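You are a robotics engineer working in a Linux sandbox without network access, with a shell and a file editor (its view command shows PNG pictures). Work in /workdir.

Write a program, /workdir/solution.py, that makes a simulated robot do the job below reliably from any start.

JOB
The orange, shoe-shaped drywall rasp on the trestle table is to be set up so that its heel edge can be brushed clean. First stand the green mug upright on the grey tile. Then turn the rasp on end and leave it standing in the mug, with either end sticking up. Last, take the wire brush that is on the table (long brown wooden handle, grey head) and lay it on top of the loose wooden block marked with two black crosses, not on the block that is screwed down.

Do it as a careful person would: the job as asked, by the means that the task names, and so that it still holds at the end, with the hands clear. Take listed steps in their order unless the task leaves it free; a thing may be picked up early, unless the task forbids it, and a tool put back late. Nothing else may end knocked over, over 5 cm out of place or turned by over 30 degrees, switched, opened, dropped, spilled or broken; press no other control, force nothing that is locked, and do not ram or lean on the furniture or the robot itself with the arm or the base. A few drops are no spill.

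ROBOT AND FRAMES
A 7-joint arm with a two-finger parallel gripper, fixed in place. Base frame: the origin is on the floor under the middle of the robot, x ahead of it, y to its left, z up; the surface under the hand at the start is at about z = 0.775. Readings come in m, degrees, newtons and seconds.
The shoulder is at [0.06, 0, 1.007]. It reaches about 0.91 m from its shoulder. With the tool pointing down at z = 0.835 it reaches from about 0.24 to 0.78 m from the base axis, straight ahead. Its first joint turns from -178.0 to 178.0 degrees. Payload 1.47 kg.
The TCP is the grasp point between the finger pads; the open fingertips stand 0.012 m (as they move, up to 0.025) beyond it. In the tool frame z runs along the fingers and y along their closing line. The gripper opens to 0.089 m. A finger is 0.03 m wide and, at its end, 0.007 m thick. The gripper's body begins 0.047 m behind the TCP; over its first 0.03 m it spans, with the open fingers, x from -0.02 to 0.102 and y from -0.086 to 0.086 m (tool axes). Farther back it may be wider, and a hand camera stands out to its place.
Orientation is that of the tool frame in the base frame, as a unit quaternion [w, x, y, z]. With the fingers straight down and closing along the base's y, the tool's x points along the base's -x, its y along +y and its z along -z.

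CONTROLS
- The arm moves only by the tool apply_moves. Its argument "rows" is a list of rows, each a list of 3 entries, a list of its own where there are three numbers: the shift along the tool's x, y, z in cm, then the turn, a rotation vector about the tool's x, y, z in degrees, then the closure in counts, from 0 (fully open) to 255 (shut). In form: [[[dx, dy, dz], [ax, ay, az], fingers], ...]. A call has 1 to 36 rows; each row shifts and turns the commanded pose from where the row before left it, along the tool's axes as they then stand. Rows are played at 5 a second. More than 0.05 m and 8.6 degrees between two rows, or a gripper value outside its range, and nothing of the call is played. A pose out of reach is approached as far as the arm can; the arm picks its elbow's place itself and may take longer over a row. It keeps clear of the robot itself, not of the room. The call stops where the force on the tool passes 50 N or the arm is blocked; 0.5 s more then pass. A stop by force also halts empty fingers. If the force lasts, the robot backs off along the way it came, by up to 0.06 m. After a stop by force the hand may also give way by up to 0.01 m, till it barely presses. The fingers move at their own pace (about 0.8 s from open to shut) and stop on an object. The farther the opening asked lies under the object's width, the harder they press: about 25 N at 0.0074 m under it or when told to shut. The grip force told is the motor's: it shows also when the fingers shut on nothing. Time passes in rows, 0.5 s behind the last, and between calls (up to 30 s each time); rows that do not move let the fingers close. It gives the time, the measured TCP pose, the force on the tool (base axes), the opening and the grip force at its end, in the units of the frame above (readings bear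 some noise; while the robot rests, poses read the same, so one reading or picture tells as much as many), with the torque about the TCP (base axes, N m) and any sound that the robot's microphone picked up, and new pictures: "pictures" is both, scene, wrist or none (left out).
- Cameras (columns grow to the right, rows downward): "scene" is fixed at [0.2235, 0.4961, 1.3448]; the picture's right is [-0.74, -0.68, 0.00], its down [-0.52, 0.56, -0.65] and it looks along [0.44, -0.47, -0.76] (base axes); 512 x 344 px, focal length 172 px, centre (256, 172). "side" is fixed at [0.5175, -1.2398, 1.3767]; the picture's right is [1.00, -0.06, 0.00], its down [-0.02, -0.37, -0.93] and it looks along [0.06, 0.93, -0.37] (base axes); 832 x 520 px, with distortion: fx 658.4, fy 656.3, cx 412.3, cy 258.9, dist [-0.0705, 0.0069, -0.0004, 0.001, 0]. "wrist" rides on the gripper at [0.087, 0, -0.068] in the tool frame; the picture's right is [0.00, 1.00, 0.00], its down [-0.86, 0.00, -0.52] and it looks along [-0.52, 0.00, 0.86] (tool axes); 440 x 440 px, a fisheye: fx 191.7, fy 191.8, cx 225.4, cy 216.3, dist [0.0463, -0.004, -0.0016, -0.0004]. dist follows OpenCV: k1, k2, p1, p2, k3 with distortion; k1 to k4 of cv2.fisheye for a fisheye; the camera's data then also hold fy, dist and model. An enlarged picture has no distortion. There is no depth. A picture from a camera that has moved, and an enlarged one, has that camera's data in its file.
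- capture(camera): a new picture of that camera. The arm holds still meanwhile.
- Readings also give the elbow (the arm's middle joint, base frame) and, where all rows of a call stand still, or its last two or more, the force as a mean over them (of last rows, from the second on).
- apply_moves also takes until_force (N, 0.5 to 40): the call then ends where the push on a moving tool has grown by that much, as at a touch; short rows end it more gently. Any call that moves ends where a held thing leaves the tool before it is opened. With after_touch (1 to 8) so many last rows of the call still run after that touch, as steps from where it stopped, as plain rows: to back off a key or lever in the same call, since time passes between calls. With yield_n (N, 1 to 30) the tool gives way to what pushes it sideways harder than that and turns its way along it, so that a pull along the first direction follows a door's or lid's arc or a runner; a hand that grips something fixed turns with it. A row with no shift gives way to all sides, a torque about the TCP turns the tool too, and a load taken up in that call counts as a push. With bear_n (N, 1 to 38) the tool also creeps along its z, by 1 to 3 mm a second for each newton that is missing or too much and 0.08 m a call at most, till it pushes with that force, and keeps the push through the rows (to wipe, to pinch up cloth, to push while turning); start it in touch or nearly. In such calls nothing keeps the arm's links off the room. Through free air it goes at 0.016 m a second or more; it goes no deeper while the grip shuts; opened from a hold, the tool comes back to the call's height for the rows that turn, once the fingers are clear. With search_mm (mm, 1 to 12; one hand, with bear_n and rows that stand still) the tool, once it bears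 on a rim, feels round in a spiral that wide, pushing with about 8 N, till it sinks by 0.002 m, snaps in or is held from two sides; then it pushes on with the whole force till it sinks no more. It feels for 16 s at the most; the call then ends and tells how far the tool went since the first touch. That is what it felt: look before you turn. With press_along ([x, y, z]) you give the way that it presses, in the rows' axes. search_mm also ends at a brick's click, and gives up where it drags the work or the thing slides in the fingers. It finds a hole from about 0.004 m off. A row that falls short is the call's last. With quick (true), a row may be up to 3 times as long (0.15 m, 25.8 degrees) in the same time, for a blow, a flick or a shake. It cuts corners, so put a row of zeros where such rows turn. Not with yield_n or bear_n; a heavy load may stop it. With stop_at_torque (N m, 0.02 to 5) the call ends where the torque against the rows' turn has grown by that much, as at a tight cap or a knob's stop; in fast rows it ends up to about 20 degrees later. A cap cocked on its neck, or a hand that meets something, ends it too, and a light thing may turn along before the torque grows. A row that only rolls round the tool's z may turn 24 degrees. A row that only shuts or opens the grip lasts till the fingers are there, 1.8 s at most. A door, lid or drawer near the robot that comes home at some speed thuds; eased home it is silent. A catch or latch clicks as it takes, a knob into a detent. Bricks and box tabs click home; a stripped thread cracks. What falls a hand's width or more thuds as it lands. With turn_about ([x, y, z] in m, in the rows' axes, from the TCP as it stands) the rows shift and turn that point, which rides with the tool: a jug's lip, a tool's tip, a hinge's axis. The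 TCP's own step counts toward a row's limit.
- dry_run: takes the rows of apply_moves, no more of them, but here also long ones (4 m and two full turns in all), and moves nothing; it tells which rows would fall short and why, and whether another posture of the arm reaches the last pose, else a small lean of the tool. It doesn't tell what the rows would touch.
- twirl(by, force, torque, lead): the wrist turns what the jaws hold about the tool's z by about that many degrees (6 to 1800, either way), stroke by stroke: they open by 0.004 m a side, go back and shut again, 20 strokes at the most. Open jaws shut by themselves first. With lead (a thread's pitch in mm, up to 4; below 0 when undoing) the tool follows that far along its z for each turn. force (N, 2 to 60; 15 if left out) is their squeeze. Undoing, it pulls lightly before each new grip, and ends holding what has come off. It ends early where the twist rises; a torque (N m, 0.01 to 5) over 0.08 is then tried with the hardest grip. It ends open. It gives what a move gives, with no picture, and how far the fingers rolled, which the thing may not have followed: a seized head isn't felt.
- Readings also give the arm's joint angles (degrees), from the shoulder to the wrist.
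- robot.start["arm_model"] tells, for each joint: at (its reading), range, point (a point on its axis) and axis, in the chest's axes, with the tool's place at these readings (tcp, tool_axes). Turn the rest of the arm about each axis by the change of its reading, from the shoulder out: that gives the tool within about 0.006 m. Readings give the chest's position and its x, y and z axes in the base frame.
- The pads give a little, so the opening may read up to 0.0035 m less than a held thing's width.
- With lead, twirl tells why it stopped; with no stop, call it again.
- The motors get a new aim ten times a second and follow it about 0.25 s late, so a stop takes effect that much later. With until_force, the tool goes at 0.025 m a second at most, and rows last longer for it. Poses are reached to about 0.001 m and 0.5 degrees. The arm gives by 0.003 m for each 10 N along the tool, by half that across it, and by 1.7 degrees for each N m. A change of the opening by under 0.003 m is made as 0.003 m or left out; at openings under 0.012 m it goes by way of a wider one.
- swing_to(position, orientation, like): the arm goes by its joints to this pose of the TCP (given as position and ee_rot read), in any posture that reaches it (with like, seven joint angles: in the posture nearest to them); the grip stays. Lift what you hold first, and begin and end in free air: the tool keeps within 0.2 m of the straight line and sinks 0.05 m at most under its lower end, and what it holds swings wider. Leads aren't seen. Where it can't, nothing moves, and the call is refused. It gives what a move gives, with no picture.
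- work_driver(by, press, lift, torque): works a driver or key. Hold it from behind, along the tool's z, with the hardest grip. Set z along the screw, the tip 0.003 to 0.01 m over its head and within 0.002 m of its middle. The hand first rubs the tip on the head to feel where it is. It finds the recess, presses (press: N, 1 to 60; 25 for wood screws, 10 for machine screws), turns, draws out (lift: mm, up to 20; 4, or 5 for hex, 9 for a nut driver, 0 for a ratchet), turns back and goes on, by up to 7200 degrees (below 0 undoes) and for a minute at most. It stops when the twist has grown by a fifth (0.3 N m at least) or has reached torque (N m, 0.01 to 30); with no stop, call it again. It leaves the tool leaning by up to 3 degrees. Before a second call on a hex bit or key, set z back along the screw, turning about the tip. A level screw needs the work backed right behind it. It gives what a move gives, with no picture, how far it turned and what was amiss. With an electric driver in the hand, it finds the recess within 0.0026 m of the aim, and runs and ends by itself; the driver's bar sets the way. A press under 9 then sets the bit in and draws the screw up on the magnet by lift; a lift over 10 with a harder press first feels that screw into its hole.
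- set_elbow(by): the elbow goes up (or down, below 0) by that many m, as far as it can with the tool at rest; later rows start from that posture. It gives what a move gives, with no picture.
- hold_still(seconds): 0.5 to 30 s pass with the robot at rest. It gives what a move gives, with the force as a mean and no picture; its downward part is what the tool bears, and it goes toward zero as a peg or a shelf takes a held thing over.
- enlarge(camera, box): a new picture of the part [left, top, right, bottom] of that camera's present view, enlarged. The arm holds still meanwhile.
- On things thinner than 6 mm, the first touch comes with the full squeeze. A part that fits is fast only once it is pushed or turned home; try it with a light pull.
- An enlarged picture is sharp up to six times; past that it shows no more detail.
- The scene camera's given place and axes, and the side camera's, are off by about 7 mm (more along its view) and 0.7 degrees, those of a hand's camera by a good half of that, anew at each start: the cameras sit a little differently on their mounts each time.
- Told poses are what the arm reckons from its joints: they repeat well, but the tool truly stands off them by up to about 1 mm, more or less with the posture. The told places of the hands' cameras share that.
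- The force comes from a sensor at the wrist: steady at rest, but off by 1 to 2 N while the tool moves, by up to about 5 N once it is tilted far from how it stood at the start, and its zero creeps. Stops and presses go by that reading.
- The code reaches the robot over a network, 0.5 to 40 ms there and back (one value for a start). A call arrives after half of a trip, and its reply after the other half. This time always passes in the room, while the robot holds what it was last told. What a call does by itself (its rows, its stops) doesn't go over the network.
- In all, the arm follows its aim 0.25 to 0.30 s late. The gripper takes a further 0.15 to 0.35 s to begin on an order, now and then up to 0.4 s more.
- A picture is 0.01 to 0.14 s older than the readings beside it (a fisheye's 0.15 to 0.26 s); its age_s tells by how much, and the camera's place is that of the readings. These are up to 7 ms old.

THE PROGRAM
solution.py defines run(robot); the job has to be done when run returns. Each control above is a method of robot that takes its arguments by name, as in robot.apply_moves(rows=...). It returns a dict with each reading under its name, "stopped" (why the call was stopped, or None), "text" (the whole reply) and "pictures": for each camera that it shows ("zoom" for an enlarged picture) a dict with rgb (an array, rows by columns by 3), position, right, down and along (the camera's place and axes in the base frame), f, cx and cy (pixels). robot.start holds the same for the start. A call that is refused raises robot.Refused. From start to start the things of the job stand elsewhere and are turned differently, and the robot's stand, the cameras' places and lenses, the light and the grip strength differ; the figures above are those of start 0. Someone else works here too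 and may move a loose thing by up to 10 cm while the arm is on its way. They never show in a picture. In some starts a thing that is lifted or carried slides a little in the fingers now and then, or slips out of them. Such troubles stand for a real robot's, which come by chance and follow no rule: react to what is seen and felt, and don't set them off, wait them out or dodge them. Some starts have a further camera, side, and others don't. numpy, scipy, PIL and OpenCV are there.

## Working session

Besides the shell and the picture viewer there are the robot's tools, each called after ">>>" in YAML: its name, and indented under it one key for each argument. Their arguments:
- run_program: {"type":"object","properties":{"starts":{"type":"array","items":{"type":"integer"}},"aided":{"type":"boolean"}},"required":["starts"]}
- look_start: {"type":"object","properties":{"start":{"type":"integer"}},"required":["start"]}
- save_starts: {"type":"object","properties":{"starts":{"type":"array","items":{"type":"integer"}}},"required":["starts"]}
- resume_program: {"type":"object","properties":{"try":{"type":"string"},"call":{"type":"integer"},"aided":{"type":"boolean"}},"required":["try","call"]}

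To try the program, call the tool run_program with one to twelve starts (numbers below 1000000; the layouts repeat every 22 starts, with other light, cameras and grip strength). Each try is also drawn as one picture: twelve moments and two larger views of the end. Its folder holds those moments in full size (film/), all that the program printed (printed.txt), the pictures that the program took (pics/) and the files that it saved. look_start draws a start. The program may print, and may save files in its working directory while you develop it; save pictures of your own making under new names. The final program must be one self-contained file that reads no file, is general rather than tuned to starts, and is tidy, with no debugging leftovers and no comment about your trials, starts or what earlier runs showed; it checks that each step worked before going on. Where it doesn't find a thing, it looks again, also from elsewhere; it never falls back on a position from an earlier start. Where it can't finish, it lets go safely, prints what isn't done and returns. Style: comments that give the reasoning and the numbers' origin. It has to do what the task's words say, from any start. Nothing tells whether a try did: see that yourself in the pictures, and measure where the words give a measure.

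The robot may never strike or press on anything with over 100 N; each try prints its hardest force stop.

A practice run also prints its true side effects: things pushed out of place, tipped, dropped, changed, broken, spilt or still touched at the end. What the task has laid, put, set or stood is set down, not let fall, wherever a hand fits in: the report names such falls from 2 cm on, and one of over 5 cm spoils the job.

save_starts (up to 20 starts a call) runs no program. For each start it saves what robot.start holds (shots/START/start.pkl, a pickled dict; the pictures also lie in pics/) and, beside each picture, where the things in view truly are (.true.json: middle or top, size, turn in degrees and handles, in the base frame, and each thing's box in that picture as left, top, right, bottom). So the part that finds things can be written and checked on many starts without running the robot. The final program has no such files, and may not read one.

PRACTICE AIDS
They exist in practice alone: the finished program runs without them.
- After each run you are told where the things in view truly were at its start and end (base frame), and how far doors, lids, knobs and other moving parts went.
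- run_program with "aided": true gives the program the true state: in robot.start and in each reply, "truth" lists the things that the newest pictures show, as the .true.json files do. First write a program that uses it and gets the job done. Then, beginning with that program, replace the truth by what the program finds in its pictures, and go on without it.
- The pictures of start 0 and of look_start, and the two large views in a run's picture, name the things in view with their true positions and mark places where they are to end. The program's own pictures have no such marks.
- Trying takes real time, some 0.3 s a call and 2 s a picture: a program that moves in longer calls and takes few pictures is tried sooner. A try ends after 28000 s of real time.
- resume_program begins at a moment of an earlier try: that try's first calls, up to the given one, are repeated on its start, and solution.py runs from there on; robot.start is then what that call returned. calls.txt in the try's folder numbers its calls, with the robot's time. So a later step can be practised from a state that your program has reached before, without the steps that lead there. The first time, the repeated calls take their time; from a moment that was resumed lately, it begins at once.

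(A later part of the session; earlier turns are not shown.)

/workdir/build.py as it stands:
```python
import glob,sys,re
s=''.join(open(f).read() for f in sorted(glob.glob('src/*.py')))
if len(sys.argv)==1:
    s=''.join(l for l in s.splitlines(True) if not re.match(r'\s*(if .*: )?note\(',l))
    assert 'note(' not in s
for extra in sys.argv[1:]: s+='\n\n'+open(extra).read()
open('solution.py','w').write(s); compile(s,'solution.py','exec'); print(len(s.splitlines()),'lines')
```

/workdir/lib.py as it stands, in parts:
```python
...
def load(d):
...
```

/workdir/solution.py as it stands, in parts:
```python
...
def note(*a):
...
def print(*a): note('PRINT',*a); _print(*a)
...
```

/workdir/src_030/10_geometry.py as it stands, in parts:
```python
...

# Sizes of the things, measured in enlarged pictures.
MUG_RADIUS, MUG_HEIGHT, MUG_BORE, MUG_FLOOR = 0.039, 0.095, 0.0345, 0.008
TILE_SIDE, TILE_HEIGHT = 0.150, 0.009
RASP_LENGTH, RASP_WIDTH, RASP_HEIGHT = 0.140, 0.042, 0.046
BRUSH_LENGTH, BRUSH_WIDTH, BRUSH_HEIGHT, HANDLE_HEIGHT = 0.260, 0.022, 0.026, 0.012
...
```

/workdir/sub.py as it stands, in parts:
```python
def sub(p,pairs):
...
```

View /workdir/runs/030_start127/film.png

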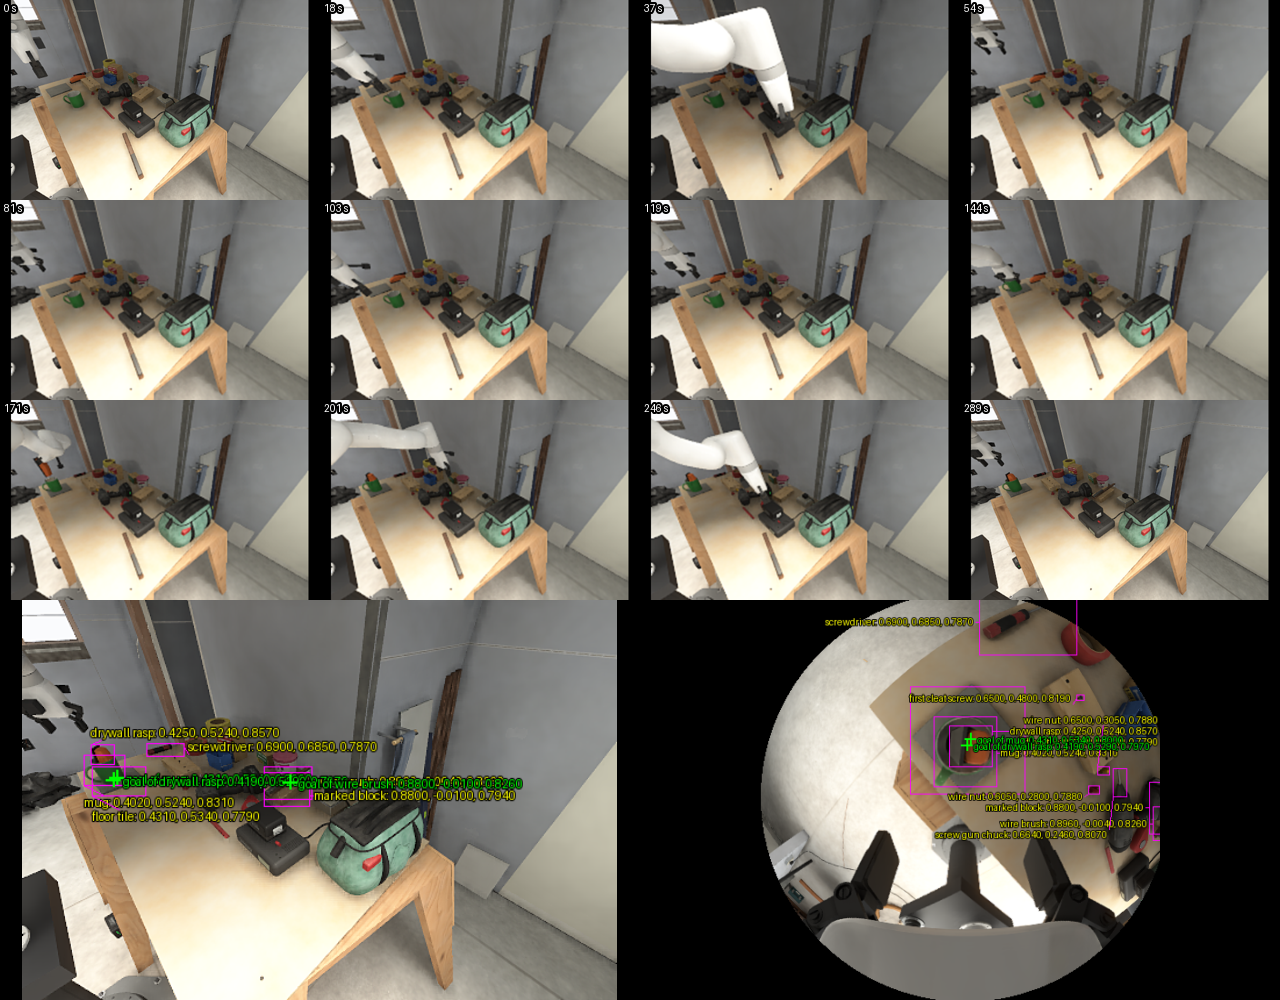

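```bash
cd /workdir && python3 build.py && cat src/20_view.py src/25_outline.py src/27_calibration.py src/30_stereo.py
```

```text
1568 lines


# ----------------------------------------------------------------- pictures

class Grid:
    """A level raster: cell [i, j] lies at origin + (i, j) * cell."""

    def __init__(self, low, high, cell):
        self.origin, self.cell = np.array(low[:2], float), cell
        self.shape = tuple(np.ceil((np.array(high[:2]) - self.origin) / cell).astype(int) + 1)

    @staticmethod
    def around(place, half, cell):
        return Grid(np.asarray(place[:2]) - half, np.asarray(place[:2]) + half, cell)

    def points(self, z):
        xy = np.moveaxis(np.indices(self.shape), 0, -1) * self.cell + self.origin
        return np.dstack([xy, np.broadcast_to(z, self.shape)]).astype(np.float32)

    def place(self, index, z):
        return np.r_[self.origin + np.asarray(index) * self.cell, z]

    def index(self, points):
        ij = np.rint((np.asarray(points)[..., :2] - self.origin) / self.cell).astype(int)
        return np.clip(ij[..., 0], 0, self.shape[0] - 1), np.clip(ij[..., 1], 0, self.shape[1] - 1)


def fingertip(opening):
    """How far the tips stand beyond the TCP: they ride on 55 mm links, from
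    12 mm when open to 25 mm when nearly shut."""
    return np.sqrt(0.055 ** 2 - (opening / 2 - 0.009) ** 2) - 0.030


def hand_parts(opening):
    """The hand as convex parts (corner points, tool frame), measured in side views."""
    tip, y = fingertip(opening), opening / 2

    def slab(*sections):
        return np.vstack([lattice(xs, ys, [z]) for xs, ys, z in sections])

    parts = []
    for side in (-1, 1):
        mirror = [1, side, 1]
        wide, narrow = (-0.015, 0.016), (-0.008, 0.008)
        parts += [slab((wide, (y, y + 0.007), tip), (wide, (y, y + 0.007), tip - 0.012)) * mirror,
                  slab((wide, (y, y + 0.011), tip - 0.012), (wide, (y, y + 0.018), tip - 0.050)) * mirror,
                  slab(((-0.015, 0.020), (y + 0.004, y + 0.020), tip - 0.045),
                       (narrow, (0.03, y + 0.044), tip - 0.076), (narrow, (0.02, 0.053), -0.095)) * mirror]
    body = slab(((-0.020, 0.024), (-0.052, 0.052), -0.047), ((-0.038, 0.036), (-0.052, 0.052), -0.065),
                ((-0.038, 0.036), (-0.052, 0.052), -0.145))
    rear_box = slab(*[((-0.058, -0.034), (-0.018, 0.018), z) for z in (-0.078, -0.122)])
    camera = slab(((0.072, 0.098), (-0.016, 0.016), -0.058), ((0.080, 0.108), (-0.016, 0.016), -0.085),
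                  ((0.030, 0.040), (-0.008, 0.008), -0.125))
    return parts + [body, rear_box, camera]


def white_of(picture):
    """The colour cast, from the gripper's white body at the foot of the hand camera's picture."""
    rows, columns = picture["rgb"].shape[:2]
    body = picture["rgb"][int(0.87 * rows):int(0.95 * rows), int(0.35 * columns):int(0.65 * columns)]
    white = np.median(body.reshape(-1, 3), axis=0)
    return white / white[1]


def tints(rgb):
    """Log brightness, and the log ratios of red and of blue to green. The two
    ratios hardly change between light and shade. They measure about:
    table 0.1, -0.15; tile and brush head 0, -0.03; brush handle 0.21, -0.17;
    blocks 0.14, -0.26; rasp 0.66, -0.64; mug -0.5, -0.55."""
    logs = np.log(rgb + 4)
    return np.stack([logs.mean(-1), logs[..., 0] - logs[..., 1], logs[..., 2] - logs[..., 1]], -1)


def is_table(_, red, blue):
    return (red > 0.03) & (blue < -0.08)


def is_grey(_, red, blue):
    return (abs(red) < 0.09) & (abs(blue) < 0.11)


def is_brown(_, red, blue):
    return (abs(red - 0.22) < 0.12) & (abs(blue + 0.18) < 0.14)


def is_green(_, red, blue):
    return (red < -0.06) & (blue < -0.08)


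def is_orange(_, red, blue):
    return (red > 0.4) & (blue < -0.3)


def outline(corners, eye, spacing):
    """Points along the silhouette of a convex part, and its outward normals there."""
    rays = corners - eye
    ahead = unit(unit(rays).mean(0))
    across = np.linalg.svd(ahead[None])[2][1:]
    flat = (rays @ across.T) / np.maximum(rays @ ahead, 1e-3)[:, None]
    ring = corners[cv2.convexHull(flat.astype(np.float32), returnPoints=False)[:, 0]]
    edges = np.roll(ring, -1, axis=0) - ring
    # Edges are weighed by how long they look, not by how long they are.
    ends = np.r_[0, np.cumsum(np.linalg.norm(np.cross(edges, unit(ring + edges / 2 - eye)), axis=1))]
    along = np.interp(np.arange(spacing / 2, ends[-1], spacing), ends, np.arange(len(ends)))
    index = along.astype(int)
    points = ring[index] + edges[index] * (along - index)[:, None]
    normals = unit(np.cross(edges[index], points - eye))
    return points, normals * np.sign(np.sum(normals * (points - corners.mean(0)), 1))[:, None]


class View:
    """One picture of the hand's fisheye camera."""

    def __init__(self, picture, tool, opening, white, correction=None):
        self.focal = np.array([picture["f"], picture["fy"]], np.float32)
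        self.middle = np.array([picture["cx"], picture["cy"]], np.float32) - 0.5
        self.dist = picture["dist"]
        self.told = Frame(picture["position"], np.array([picture[k] for k in ("right", "down", "along")]).T)
        self.camera, self.tool = self.told * correction if correction else self.told, tool
        self.tints = tints(cv2.GaussianBlur(picture["rgb"] / white.astype(np.float32), (0, 0), 0.6))
        # Clear is where the picture shows the room: not the lens's dark rim and not the hand,
        # which may show 14 pixels off while the camera's true place is unknown.
        rows, columns = np.indices(self.tints.shape[:2])
        self.clear = np.float32(np.hypot(columns - self.middle[0], rows - self.middle[1]) < 213)
        self.hide([tool(part) for part in hand_parts(opening)[:-2]], 3 if correction else 14)

    def covered(self, corners):
        """1 where the picture shows a convex part."""
        ring = self.project(outline(corners, self.camera.p, 0.002)[0])
        return cv2.fillPoly(np.zeros(self.tints.shape[:2], np.uint8), [np.int32(np.rint(ring))], 1)

    def hide(self, parts, margin):
        round_brush = cv2.getStructuringElement(cv2.MORPH_ELLIPSE, (2 * margin + 1,) * 2)
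        self.clear = self.clear * (cv2.dilate(sum(self.covered(part) for part in parts), round_brush) == 0)

    def project(self, points):
        local = (np.asarray(points, np.float32) - self.camera.p.astype(np.float32)) @ self.camera.R.astype(np.float32)
        xy, z = local[..., :2], local[..., 2:]
        off = np.hypot(xy[..., :1], xy[..., 1:]) + 1e-9
        angle = np.arctan2(off, z)
        square = angle * angle
        k1, k2, k3, k4 = (float(k) for k in self.dist)
        bent = angle * (1 + square * (k1 + square * (k2 + square * (k3 + square * k4))))
        return xy * (bent / off) * self.focal + self.middle

    @staticmethod
    def pick(image, pixels):
        """Values of an image at an array (rows by columns by 2) of pixel places."""
        return cv2.remap(image, np.ascontiguousarray(pixels, np.float32), None, cv2.INTER_LINEAR)

    def sample(self, points):
        """Tints at an array (rows by columns by 3) of points, and where they are in clear view."""
        pixels = self.project(points)
        return self.pick(self.tints, pixels), self.pick(self.clear, pixels) > 0.99


# ----------------------------------------------------------------- outlines

def edge_profiles(parts, frame, view, span):
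    """Across each point of the parts' outlines, from -span to span pixels in
    half-pixel steps: how much the picture looks like that part's edge (0 to 1).

    A part is (corners, contrast). The contrast weighs the step in tints from
    outside to inside, so that a clear edge gives about 1."""
    steps = np.arange(-span - 2, span + 2.1, 0.5)
    eye = view.camera.p
    for corners, contrast in parts:
        corners = frame(corners)
        points, normals = outline(corners, eye, 3 * np.linalg.norm(corners.mean(0) - eye) / view.focal[0])
        if len(points):
            pixel = np.linalg.norm(points - eye, axis=1) / view.focal[0]
            tint, clear = view.sample(points[:, None] + (normals * pixel[:, None])[:, None] * steps[:, None])
            # The step is taken over 4 pixels, and averaged across and along the edge against the grain.
            shade = ndimage.uniform_filter1d(tint @ contrast, 3, axis=1)
            step = np.tanh(shade[:, :-8] - shade[:, 8:]) * (clear[:, :-8] & clear[:, 8:])
            step = ndimage.uniform_filter1d(step, 5 if len(points) > 12 else 1, axis=0, mode="wrap").clip(0)
            shown = clear[:, len(steps) // 2]
            yield points[shown], (normals / pixel[:, None])[shown], step[shown]


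def fit_outline(parts_seen, frame, views, freedom, rounds=3):
    """Moves a frame till its parts' outlines lie on the pictures' edges.

    parts_seen(frame, eye) gives the parts. Each row of freedom is a twist (see
    Frame.nudged) that may be added or taken away; the search narrows threefold each
    round. Returns the frame and the share of the outline that lies on an edge."""
    support = 0.0
    for n in range(rounds):
        twists = lattice(*[np.linspace(-1, 1, 9)] * len(freedom)) @ freedom / 3 ** n
        span = max(24 // 2 ** n, 4)
        found = [row for view in views for row in edge_profiles(parts_seen(frame, view.camera.p), frame, view, span)]
        if sum(len(row[0]) for row in found) < 10:
            return frame, 0.0
        points, normals, profiles = (np.concatenate(column) for column in zip(*found))
        moves = 2 * twists @ np.c_[normals, np.cross(points - frame.p, normals)].T
        # The edges are widened to the search's step, so that none falls between two trials.
        soft = ndimage.gaussian_filter1d(profiles, max(np.abs(moves).mean() / 4, 1.0), axis=1)
        where = np.clip(moves + 2 * span, 0, 4 * span)
        rows = np.broadcast_to(np.arange(len(points), dtype=float), where.shape)
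        best = View.pick(soft, np.dstack([where, rows])).mean(1).argmax()
        frame = frame.nudged(twists[best])
        support = float(np.mean(profiles[np.arange(len(points)), np.rint(where[best]).astype(int)] > 0.3))
    return frame, support


# -------------------------------------------------------------- calibration

def local_contrast(shade):
    """Log brightness against its surroundings, as bytes: the same whatever the exposure."""
    return np.clip(128 + 130 * (shade - cv2.GaussianBlur(shade, (0, 0), 12)), 0, 255).astype(np.uint8)


def shared_corners(first, second):
    """Sight lines (camera axes) to corners that two views share, followed in
    the pictures as laid flat on the table."""
    grid, z = Grid.around((first.told.p + second.told.p) / 2, 0.4, 0.002), TABLE + 0.02
    (a, seen_a), (b, seen_b) = first.sample(grid.points(z)), second.sample(grid.points(z))
    a, b = local_contrast(a[..., 0]), local_contrast(b[..., 0])
    seen = cv2.erode((seen_a & seen_b).astype(np.uint8), np.ones((15, 15)))
    start = cv2.goodFeaturesToTrack(a, 400, 0.03, 6, mask=seen, blockSize=5)
    if start is None:
        return np.zeros((0, 3)), np.zeros((0, 3))
    end, found, _ = cv2.calcOpticalFlowPyrLK(a, b, start, None, winSize=(13, 13), maxLevel=3)
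    back, _, _ = cv2.calcOpticalFlowPyrLK(b, a, end, None, winSize=(13, 13), maxLevel=3)
    good = (found[:, 0] > 0) & (np.linalg.norm(back - start, axis=2)[:, 0] < 0.3)
    good &= np.linalg.norm(end - start, axis=2)[:, 0] * grid.cell < 0.025
    return [unit(view.told.inverse()(np.c_[grid.origin + pixels[good, 0, ::-1] * grid.cell, np.full(good.sum(), z)]))
            for view, pixels in ((first, start), (second, end))]


def seen_tcp(views):
    """Where the camera sees the TCP (its own axes), from the open fingertips.
    In the mean of many pictures they stand dark against a plain blur."""
    mean = copy.copy(views[0])
    mean.camera, mean.clear = mean.told, np.ones_like(mean.clear)
    mean.tints = np.exp(np.mean([view.tints for view in views], axis=0))
    mean.tints /= np.median(mean.tints[..., 0])
    # The tips' outlines as this camera shows them, measured with its place known.
    tips = [(lattice((-0.012, 0.0167), side * np.array(ys), (back, 0.0095)), np.array([-0.7, 0, 0]))
            for side in (-1, 1) for ys, back in (((0.0439, 0.0513), -0.002), ((0.0439, 0.0440), -0.020))]
    axes = np.linalg.svd((mean.tool.p - mean.told.p)[None])[2]
    frame, _ = fit_outline(lambda *_: tips, mean.tool, [mean], np.c_[axes * 0.012, np.zeros((3, 3))], 5)
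    return mean.told.inverse()(frame.p)


def camera_correction(views):
    """How the hand camera truly sits against its told place, as a Frame.

    The fingertips fix its place. The rest follows from the two sight lines to
    each corner, which only meet for the right correction."""
    pairs = [(a, b, *shared_corners(a, b)) for a, b in itertools.combinations(views, 2)
             if np.linalg.norm(a.told.p - b.told.p) < 0.3]
    seen, true = seen_tcp(views), views[0].told.inverse()(views[0].tool.p)
    spread = np.repeat([0.004, 0.007], 3)       # the told 4 mm and 0.4 degrees

    def misses(twist):
        correction, gaps = Frame([0, 0, 0]).nudged(twist), [np.zeros(0)]
        for first, second, a, b in pairs:
            one, two = first.told * correction, second.told * correction
            gaps.append(unit(np.cross(a @ one.R.T, b @ two.R.T)) @ (two.p - one.p))
        # Sight lines miss by about 0.5 mm; wider misses are false matches and count less.
        gaps = np.concatenate(gaps) / 0.0005
        return np.r_[np.sign(gaps) * np.sqrt(np.log1p(gaps ** 2)), twist / spread, (correction(seen) - true) / 0.0001]

    return Frame([0, 0, 0]).nudged(least_squares(misses, np.zeros(6), x_scale=spread).x)


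# --------------------------------------------------------------- height map

def sight_heights(view, others, grid, levels):
    """For the sight line from a view to each cell of the table, the height at which it meets something.

    Level by level the other views are compared with this one. The better
    matches count most, as a taller neighbour may hide the point from some."""
    def look(tint):
        slopes = [cv2.Sobel(tint[..., 0], -1, *axis, scale=0.125) for axis in ((1, 0), (0, 1))]
        return np.dstack([tint * np.float32([1, 4, 4]), 6 * slopes[0], 6 * slopes[1]])

    ground, eye = grid.points(TABLE), view.camera.p.astype(np.float32)
    tint, seen = view.sample(ground)
    own = look(tint)
    costs = np.empty(grid.shape + (len(levels),), np.float32)
    for n, level in enumerate(levels):
        points = ground + (eye - ground) * np.float32(level / (eye[2] - TABLE))
        gaps = []
        for other in others:
            tint, clear = other.sample(points)
            gap = cv2.blur(np.minimum(np.abs(look(tint) - own).sum(-1), 1.5), (3, 3))
            gaps.append(np.where(cv2.erode(np.uint8(clear), np.ones((5, 5))), gap, np.float32(9)))
        best, second = np.sort(gaps, axis=0)[:2]
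        costs[..., n] = np.where(best < 9, 0.6 * best + 0.4 * np.where(second < 9, second, best + 0.05), 0.6)
        if level == 0:
            seen &= best < 9
    costs *= seen[..., None]
    # Plain surfaces match at any height: a slight cost on height settles them on the table.
    costs += np.float32(0.02 * (levels != 0) + 0.1 * levels.clip(0))
    return levels[smoothed(costs).argmin(-1)], seen


def smoothed(costs, step=0.15, jump=1.0):
    """Semi-global matching: adds along four directions the cost of changing level."""
    total = np.zeros_like(costs)
    for swap in (False, True):
        for sense in (1, -1):
            lines = (costs.swapaxes(0, 1) if swap else costs)[::sense]
            sums = (total.swapaxes(0, 1) if swap else total)[::sense]
            run = np.zeros_like(lines[0])
            for line, into in zip(lines, sums):
                run -= run.min(-1, keepdims=True)
                best = np.minimum(run, jump)
                best[:, 1:] = np.minimum(best[:, 1:], run[:, :-1] + step)
                best[:, :-1] = np.minimum(best[:, :-1], run[:, 1:] + step)
                run = line + best
                into += run
    return total


class Relief:
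    """Heights above the table, as far as they have been measured."""

    LEVELS = np.arange(0, 0.17, 0.004)
    # Past the table's edge the views meet things down to the floor: these go in even steps of parallax.
    DEPTHS = 0.31 - 1 / np.linspace(1 / (0.31 + TABLE), 1 / 0.32, 20)

    def __init__(self):
        self.grid = Grid((-0.6, -1.3), (1.3, 1.3), 0.0025)
        self.heights = np.zeros(self.grid.shape, np.float32)
        self.ranges = np.full(self.grid.shape, np.inf)  # how far off the middle of its views each cell lay
        self.bare = np.zeros(self.grid.shape, bool)     # where the table top itself shows

    @property
    def known(self):
        return np.isfinite(self.ranges)

    def measure(self, views, place):
        """Takes in the surroundings of a place from views a few centimetres apart.
        A point is solid where two views meet something, and more than see through it."""
        patch = Grid.around(self.grid.place(self.grid.index(place), 0), 0.24, self.grid.cell)
        met, passed = np.zeros((2,) + patch.shape + self.LEVELS.shape, np.int8)
        for view in views:
            eye = view.camera.p.astype(np.float32)
            ground = Grid.around((eye + place) / 2, 0.32, 0.0028)
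            heights, seen = sight_heights(view, [v for v in views if v is not view], ground,
                                          np.r_[self.DEPTHS, self.LEVELS])
            heights = np.pad(np.where(seen, heights, np.nan)[1:-1, 1:-1], 1, constant_values=np.nan)
            for n, level in enumerate(self.LEVELS):
                stretch = (eye[2] - TABLE) / (eye[2] - TABLE - level)
                above = level - heights[ground.index(eye + (patch.points(TABLE + level) - eye) * stretch)]
                met[..., n] += np.abs(above) < 0.005
                passed[..., n] += above > 0.005
        solid = (met >= 2) & (met > passed)
        # The top layer of a solid lies one level over its surface.
        heights = cv2.medianBlur(np.float32(np.max(solid * (self.LEVELS - 0.004).clip(0), axis=-1)), 3)
        # Close by, a cell with no surface lies hidden behind a taller one, which is in the map.
        ranges = radius(patch.points(0) - place)
        better = solid.any(-1) | (passed[..., 0] >= 2) | (ranges < 0.17)
        better &= ranges < np.maximum(self.ranges[self.grid.index(patch.points(0))], 0.12)
        cells = self.grid.index(patch.points(0)[better])
        self.heights[cells], self.ranges[cells] = heights[better], ranges[better]
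        wooden = sum(clear & is_table(*np.moveaxis(tint, -1, 0))
                     for tint, clear in (view.sample(patch.points(TABLE)) for view in views))
        bare = ndimage.binary_opening((met[..., 0] >= 3) & (wooden >= 3), iterations=2)
        self.bare[self.grid.index(patch.points(0)[bare])] = True

    def past_edge(self, points):
        """How far points lie beyond the edge of the table, which is convex."""
        sides = ConvexHull(np.argwhere(self.bare) * self.grid.cell + self.grid.origin).equations
        return np.max(points[..., :2] @ sides[:, :2].T + sides[:, 2], axis=-1)

    def draw(self, heights, corners, height, margin=0):
        """Sets the cells under a convex part, and a margin (cells) round it."""
        ring = cv2.convexHull(np.int32(self.grid.index(corners)).T[:, ::-1].copy())
        cv2.fillConvexPoly(heights, ring, float(height))
        if margin:
            cv2.polylines(heights, [ring], True, float(height), 2 * margin + 1)

    def forget(self, solids):
        """Takes a known thing out: stereo makes it look up to 7 mm wider."""
        for corners in solids:
            self.draw(self.heights, corners, 0, 3)

    def with_solids(self, solids, unknown):
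        heights = np.where(self.known, self.heights, np.float32(unknown))
        for corners in solids:
            layer = np.zeros_like(heights)
            self.draw(layer, corners, corners[:, 2].max() - TABLE)
            heights = np.maximum(heights, layer)
        return heights


class Room:
    """Distance from points near a place to what stands on the table (below 0 inside it), up to 24 mm."""

    STEP = 0.004

    def __init__(self, relief, solids, place):
        self.grid = Grid.around(place, 0.33, relief.grid.cell)
        heights = relief.with_solids(solids, 0)[relief.grid.index(self.grid.points(0))]
        layers = []
        for level in np.arange(0, 0.2, self.STEP):
            solid = np.uint8(heights > max(level, 0.006))       # lower heights are noise
            away, within = (cv2.distanceTransform(mask, cv2.DIST_L2, 5) for mask in (1 - solid, solid))
            layers.append(np.clip((away - within) * self.grid.cell, -0.024, 0.024))
        flat = np.dstack(layers)
        self.distance = flat.copy()
        for n in range(1, 6):
            slant = np.hypot(flat[..., :-n].clip(0), np.float32(n * self.STEP))
            self.distance[..., n:] = np.minimum(self.distance[..., n:], slant)

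    def __call__(self, points):
        level = np.clip(np.rint((points[..., 2] - TABLE) / self.STEP).astype(int), 0, self.distance.shape[2] - 1)
        return self.distance[(*self.grid.index(points), level)]
```

```bash
cd /workdir && python3 - <<'E'
import ast,re,collections
s=open('solution.py').read(); t=ast.parse(s)
print('lines',len(s.splitlines()),'max',max(map(len,s.splitlines())))
print([l for l in s.splitlines() if re.search(r'note\(|truth|open\(|pickle|imwrite|start \d|trial|debug|TODO',l)])
words=collections.Counter(re.findall(r'[A-Za-z_]\w*',s))
defs=[n.name for n in ast.walk(t) if isinstance(n,(ast.FunctionDef,ast.ClassDef))]
defs+=[x.id for n in t.body if isinstance(n,ast.Assign) for tg in n.targets for x in ast.walk(tg) if isinstance(x,ast.Name)]
print('once',[d for d in defs if words[d]<2])
# unused locals
for f in ast.walk(t):
    if isinstance(f,ast.FunctionDef):
        st={x.id for x in ast.walk(f) if isinstance(x,ast.Name) and isinstance(x.ctx,ast.Store)}|{a.arg for a in f.args.args}
        ld={x.id for x in ast.walk(f) if isinstance(x,ast.Name) and isinstance(x.ctx,ast.Load)}
        u=st-ld-{'_','self'}
        if u: print(f.name,u)
attrs=collections.Counter(x.attr for x in ast.walk(t) if isinstance(x,ast.Attribute) and isinstance(x.ctx,ast.Load))
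print({x.attr for x in ast.walk(t) if isinstance(x,ast.Attribute) and isinstance(x.ctx,ast.Store) and not attrs[x.attr]})
E
python3 -m pyflakes solution.py 2>&1 | head; grep -n -B3 -A3 "pass  " solution.py
```

```text
lines 1568 max 120
["        # The edges are widened to the search's step, so that none falls between two trials."]
once ['__mul__', 'RASP_HEIGHT']
smoothed {'into'}
likeness {'frame', 'view'}
set()
python3.13: No module named pyflakes
897-            self.update(self.robot.swing_to(position=pose[:3].tolist(), orientation=[w, x, y, z],
898-                                            like=[float(bearing(pose)), 0, 0, 110, 0, 40, 0]))
899-        except self.robot.Refused:
900:            pass        # nothing has moved; rows can still get there
901-
902-
903-# ------------------------------------------------------------------ looking
```

```bash
cd /workdir && python3 - <<'E'
import json,glob
seen={}
for f in glob.glob('shots/*/pics/*.true.json')[:80]:
    d=json.load(open(f))
    it=d if isinstance(d,list) else d.get('things',d)
    for t in (it if isinstance(it,list) else it.values()):
        if isinstance(t,dict) and t.get('name') in('mug','floor tile','drywall rasp','wire brush','marked block'): seen[t['name']]=t
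for k,v in seen.items(): print(v)
E
```

```text
{'name': 'mug', 'centre': [0.52, 0.108, 0.822], 'size': [0.116, 0.078, 0.095], 'yaw': 80.0, 'tilt': 0, 'foot_top_z': [0.775, 0.87], 'handles': [[0.529, 0.161, 0.83]], 'box': [461, 223, 507, 281]}
{'name': 'floor tile', 'centre': [0.478, 0.62, 0.779], 'size': [0.15, 0.15, 0.009], 'yaw': -180.0, 'tilt': 0, 'foot_top_z': [0.775, 0.784], 'box': [249, 384, 402, 503]}
{'name': 'drywall rasp', 'centre': [0.649, 0.602, 0.798], 'size': [0.14, 0.042, 0.046], 'yaw': -159.0, 'tilt': 0, 'foot_top_z': [0.775, 0.821], 'box': [208, 354, 301, 401]}
{'name': 'wire brush', 'centre': [0.421, -0.311, 0.788], 'size': [0.26, 0.022, 0.026], 'yaw': 95.0, 'tilt': 0, 'foot_top_z': [0.775, 0.801], 'box': [574, 196, 607, 237]}
{'name': 'marked block', 'centre': [0.9, -0.064, 0.794], 'size': [0.16, 0.089, 0.038], 'yaw': 85.0, 'tilt': 0, 'foot_top_z': [0.775, 0.813], 'box': [351, 182, 416, 217]}
```

```bash
cd /workdir && python3 - <<'E'
from sub import sub
sub('src/10_geometry.py',[("# Sizes of the things, measured in enlarged pictures.","# The things' overall sizes as listed for them; their details as measured in pictures."),
("RASP_LENGTH, RASP_WIDTH, RASP_HEIGHT = 0.140, 0.042, 0.046","RASP_LENGTH, RASP_WIDTH = 0.140, 0.042")])
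sub('src/25_outline.py',[("so that none falls between two trials","so that none falls between two twists")])
E
python3 build.py && python3 -c "import solution" && grep -c "note(" solution.py; cp solution.py keep_031.py; rm -rf src_030; cp -r src src_031; md5sum solution.py
```

```text
1568 lines
0
6a228bd917e784dab6829bc69bcd336f  solution.py
```

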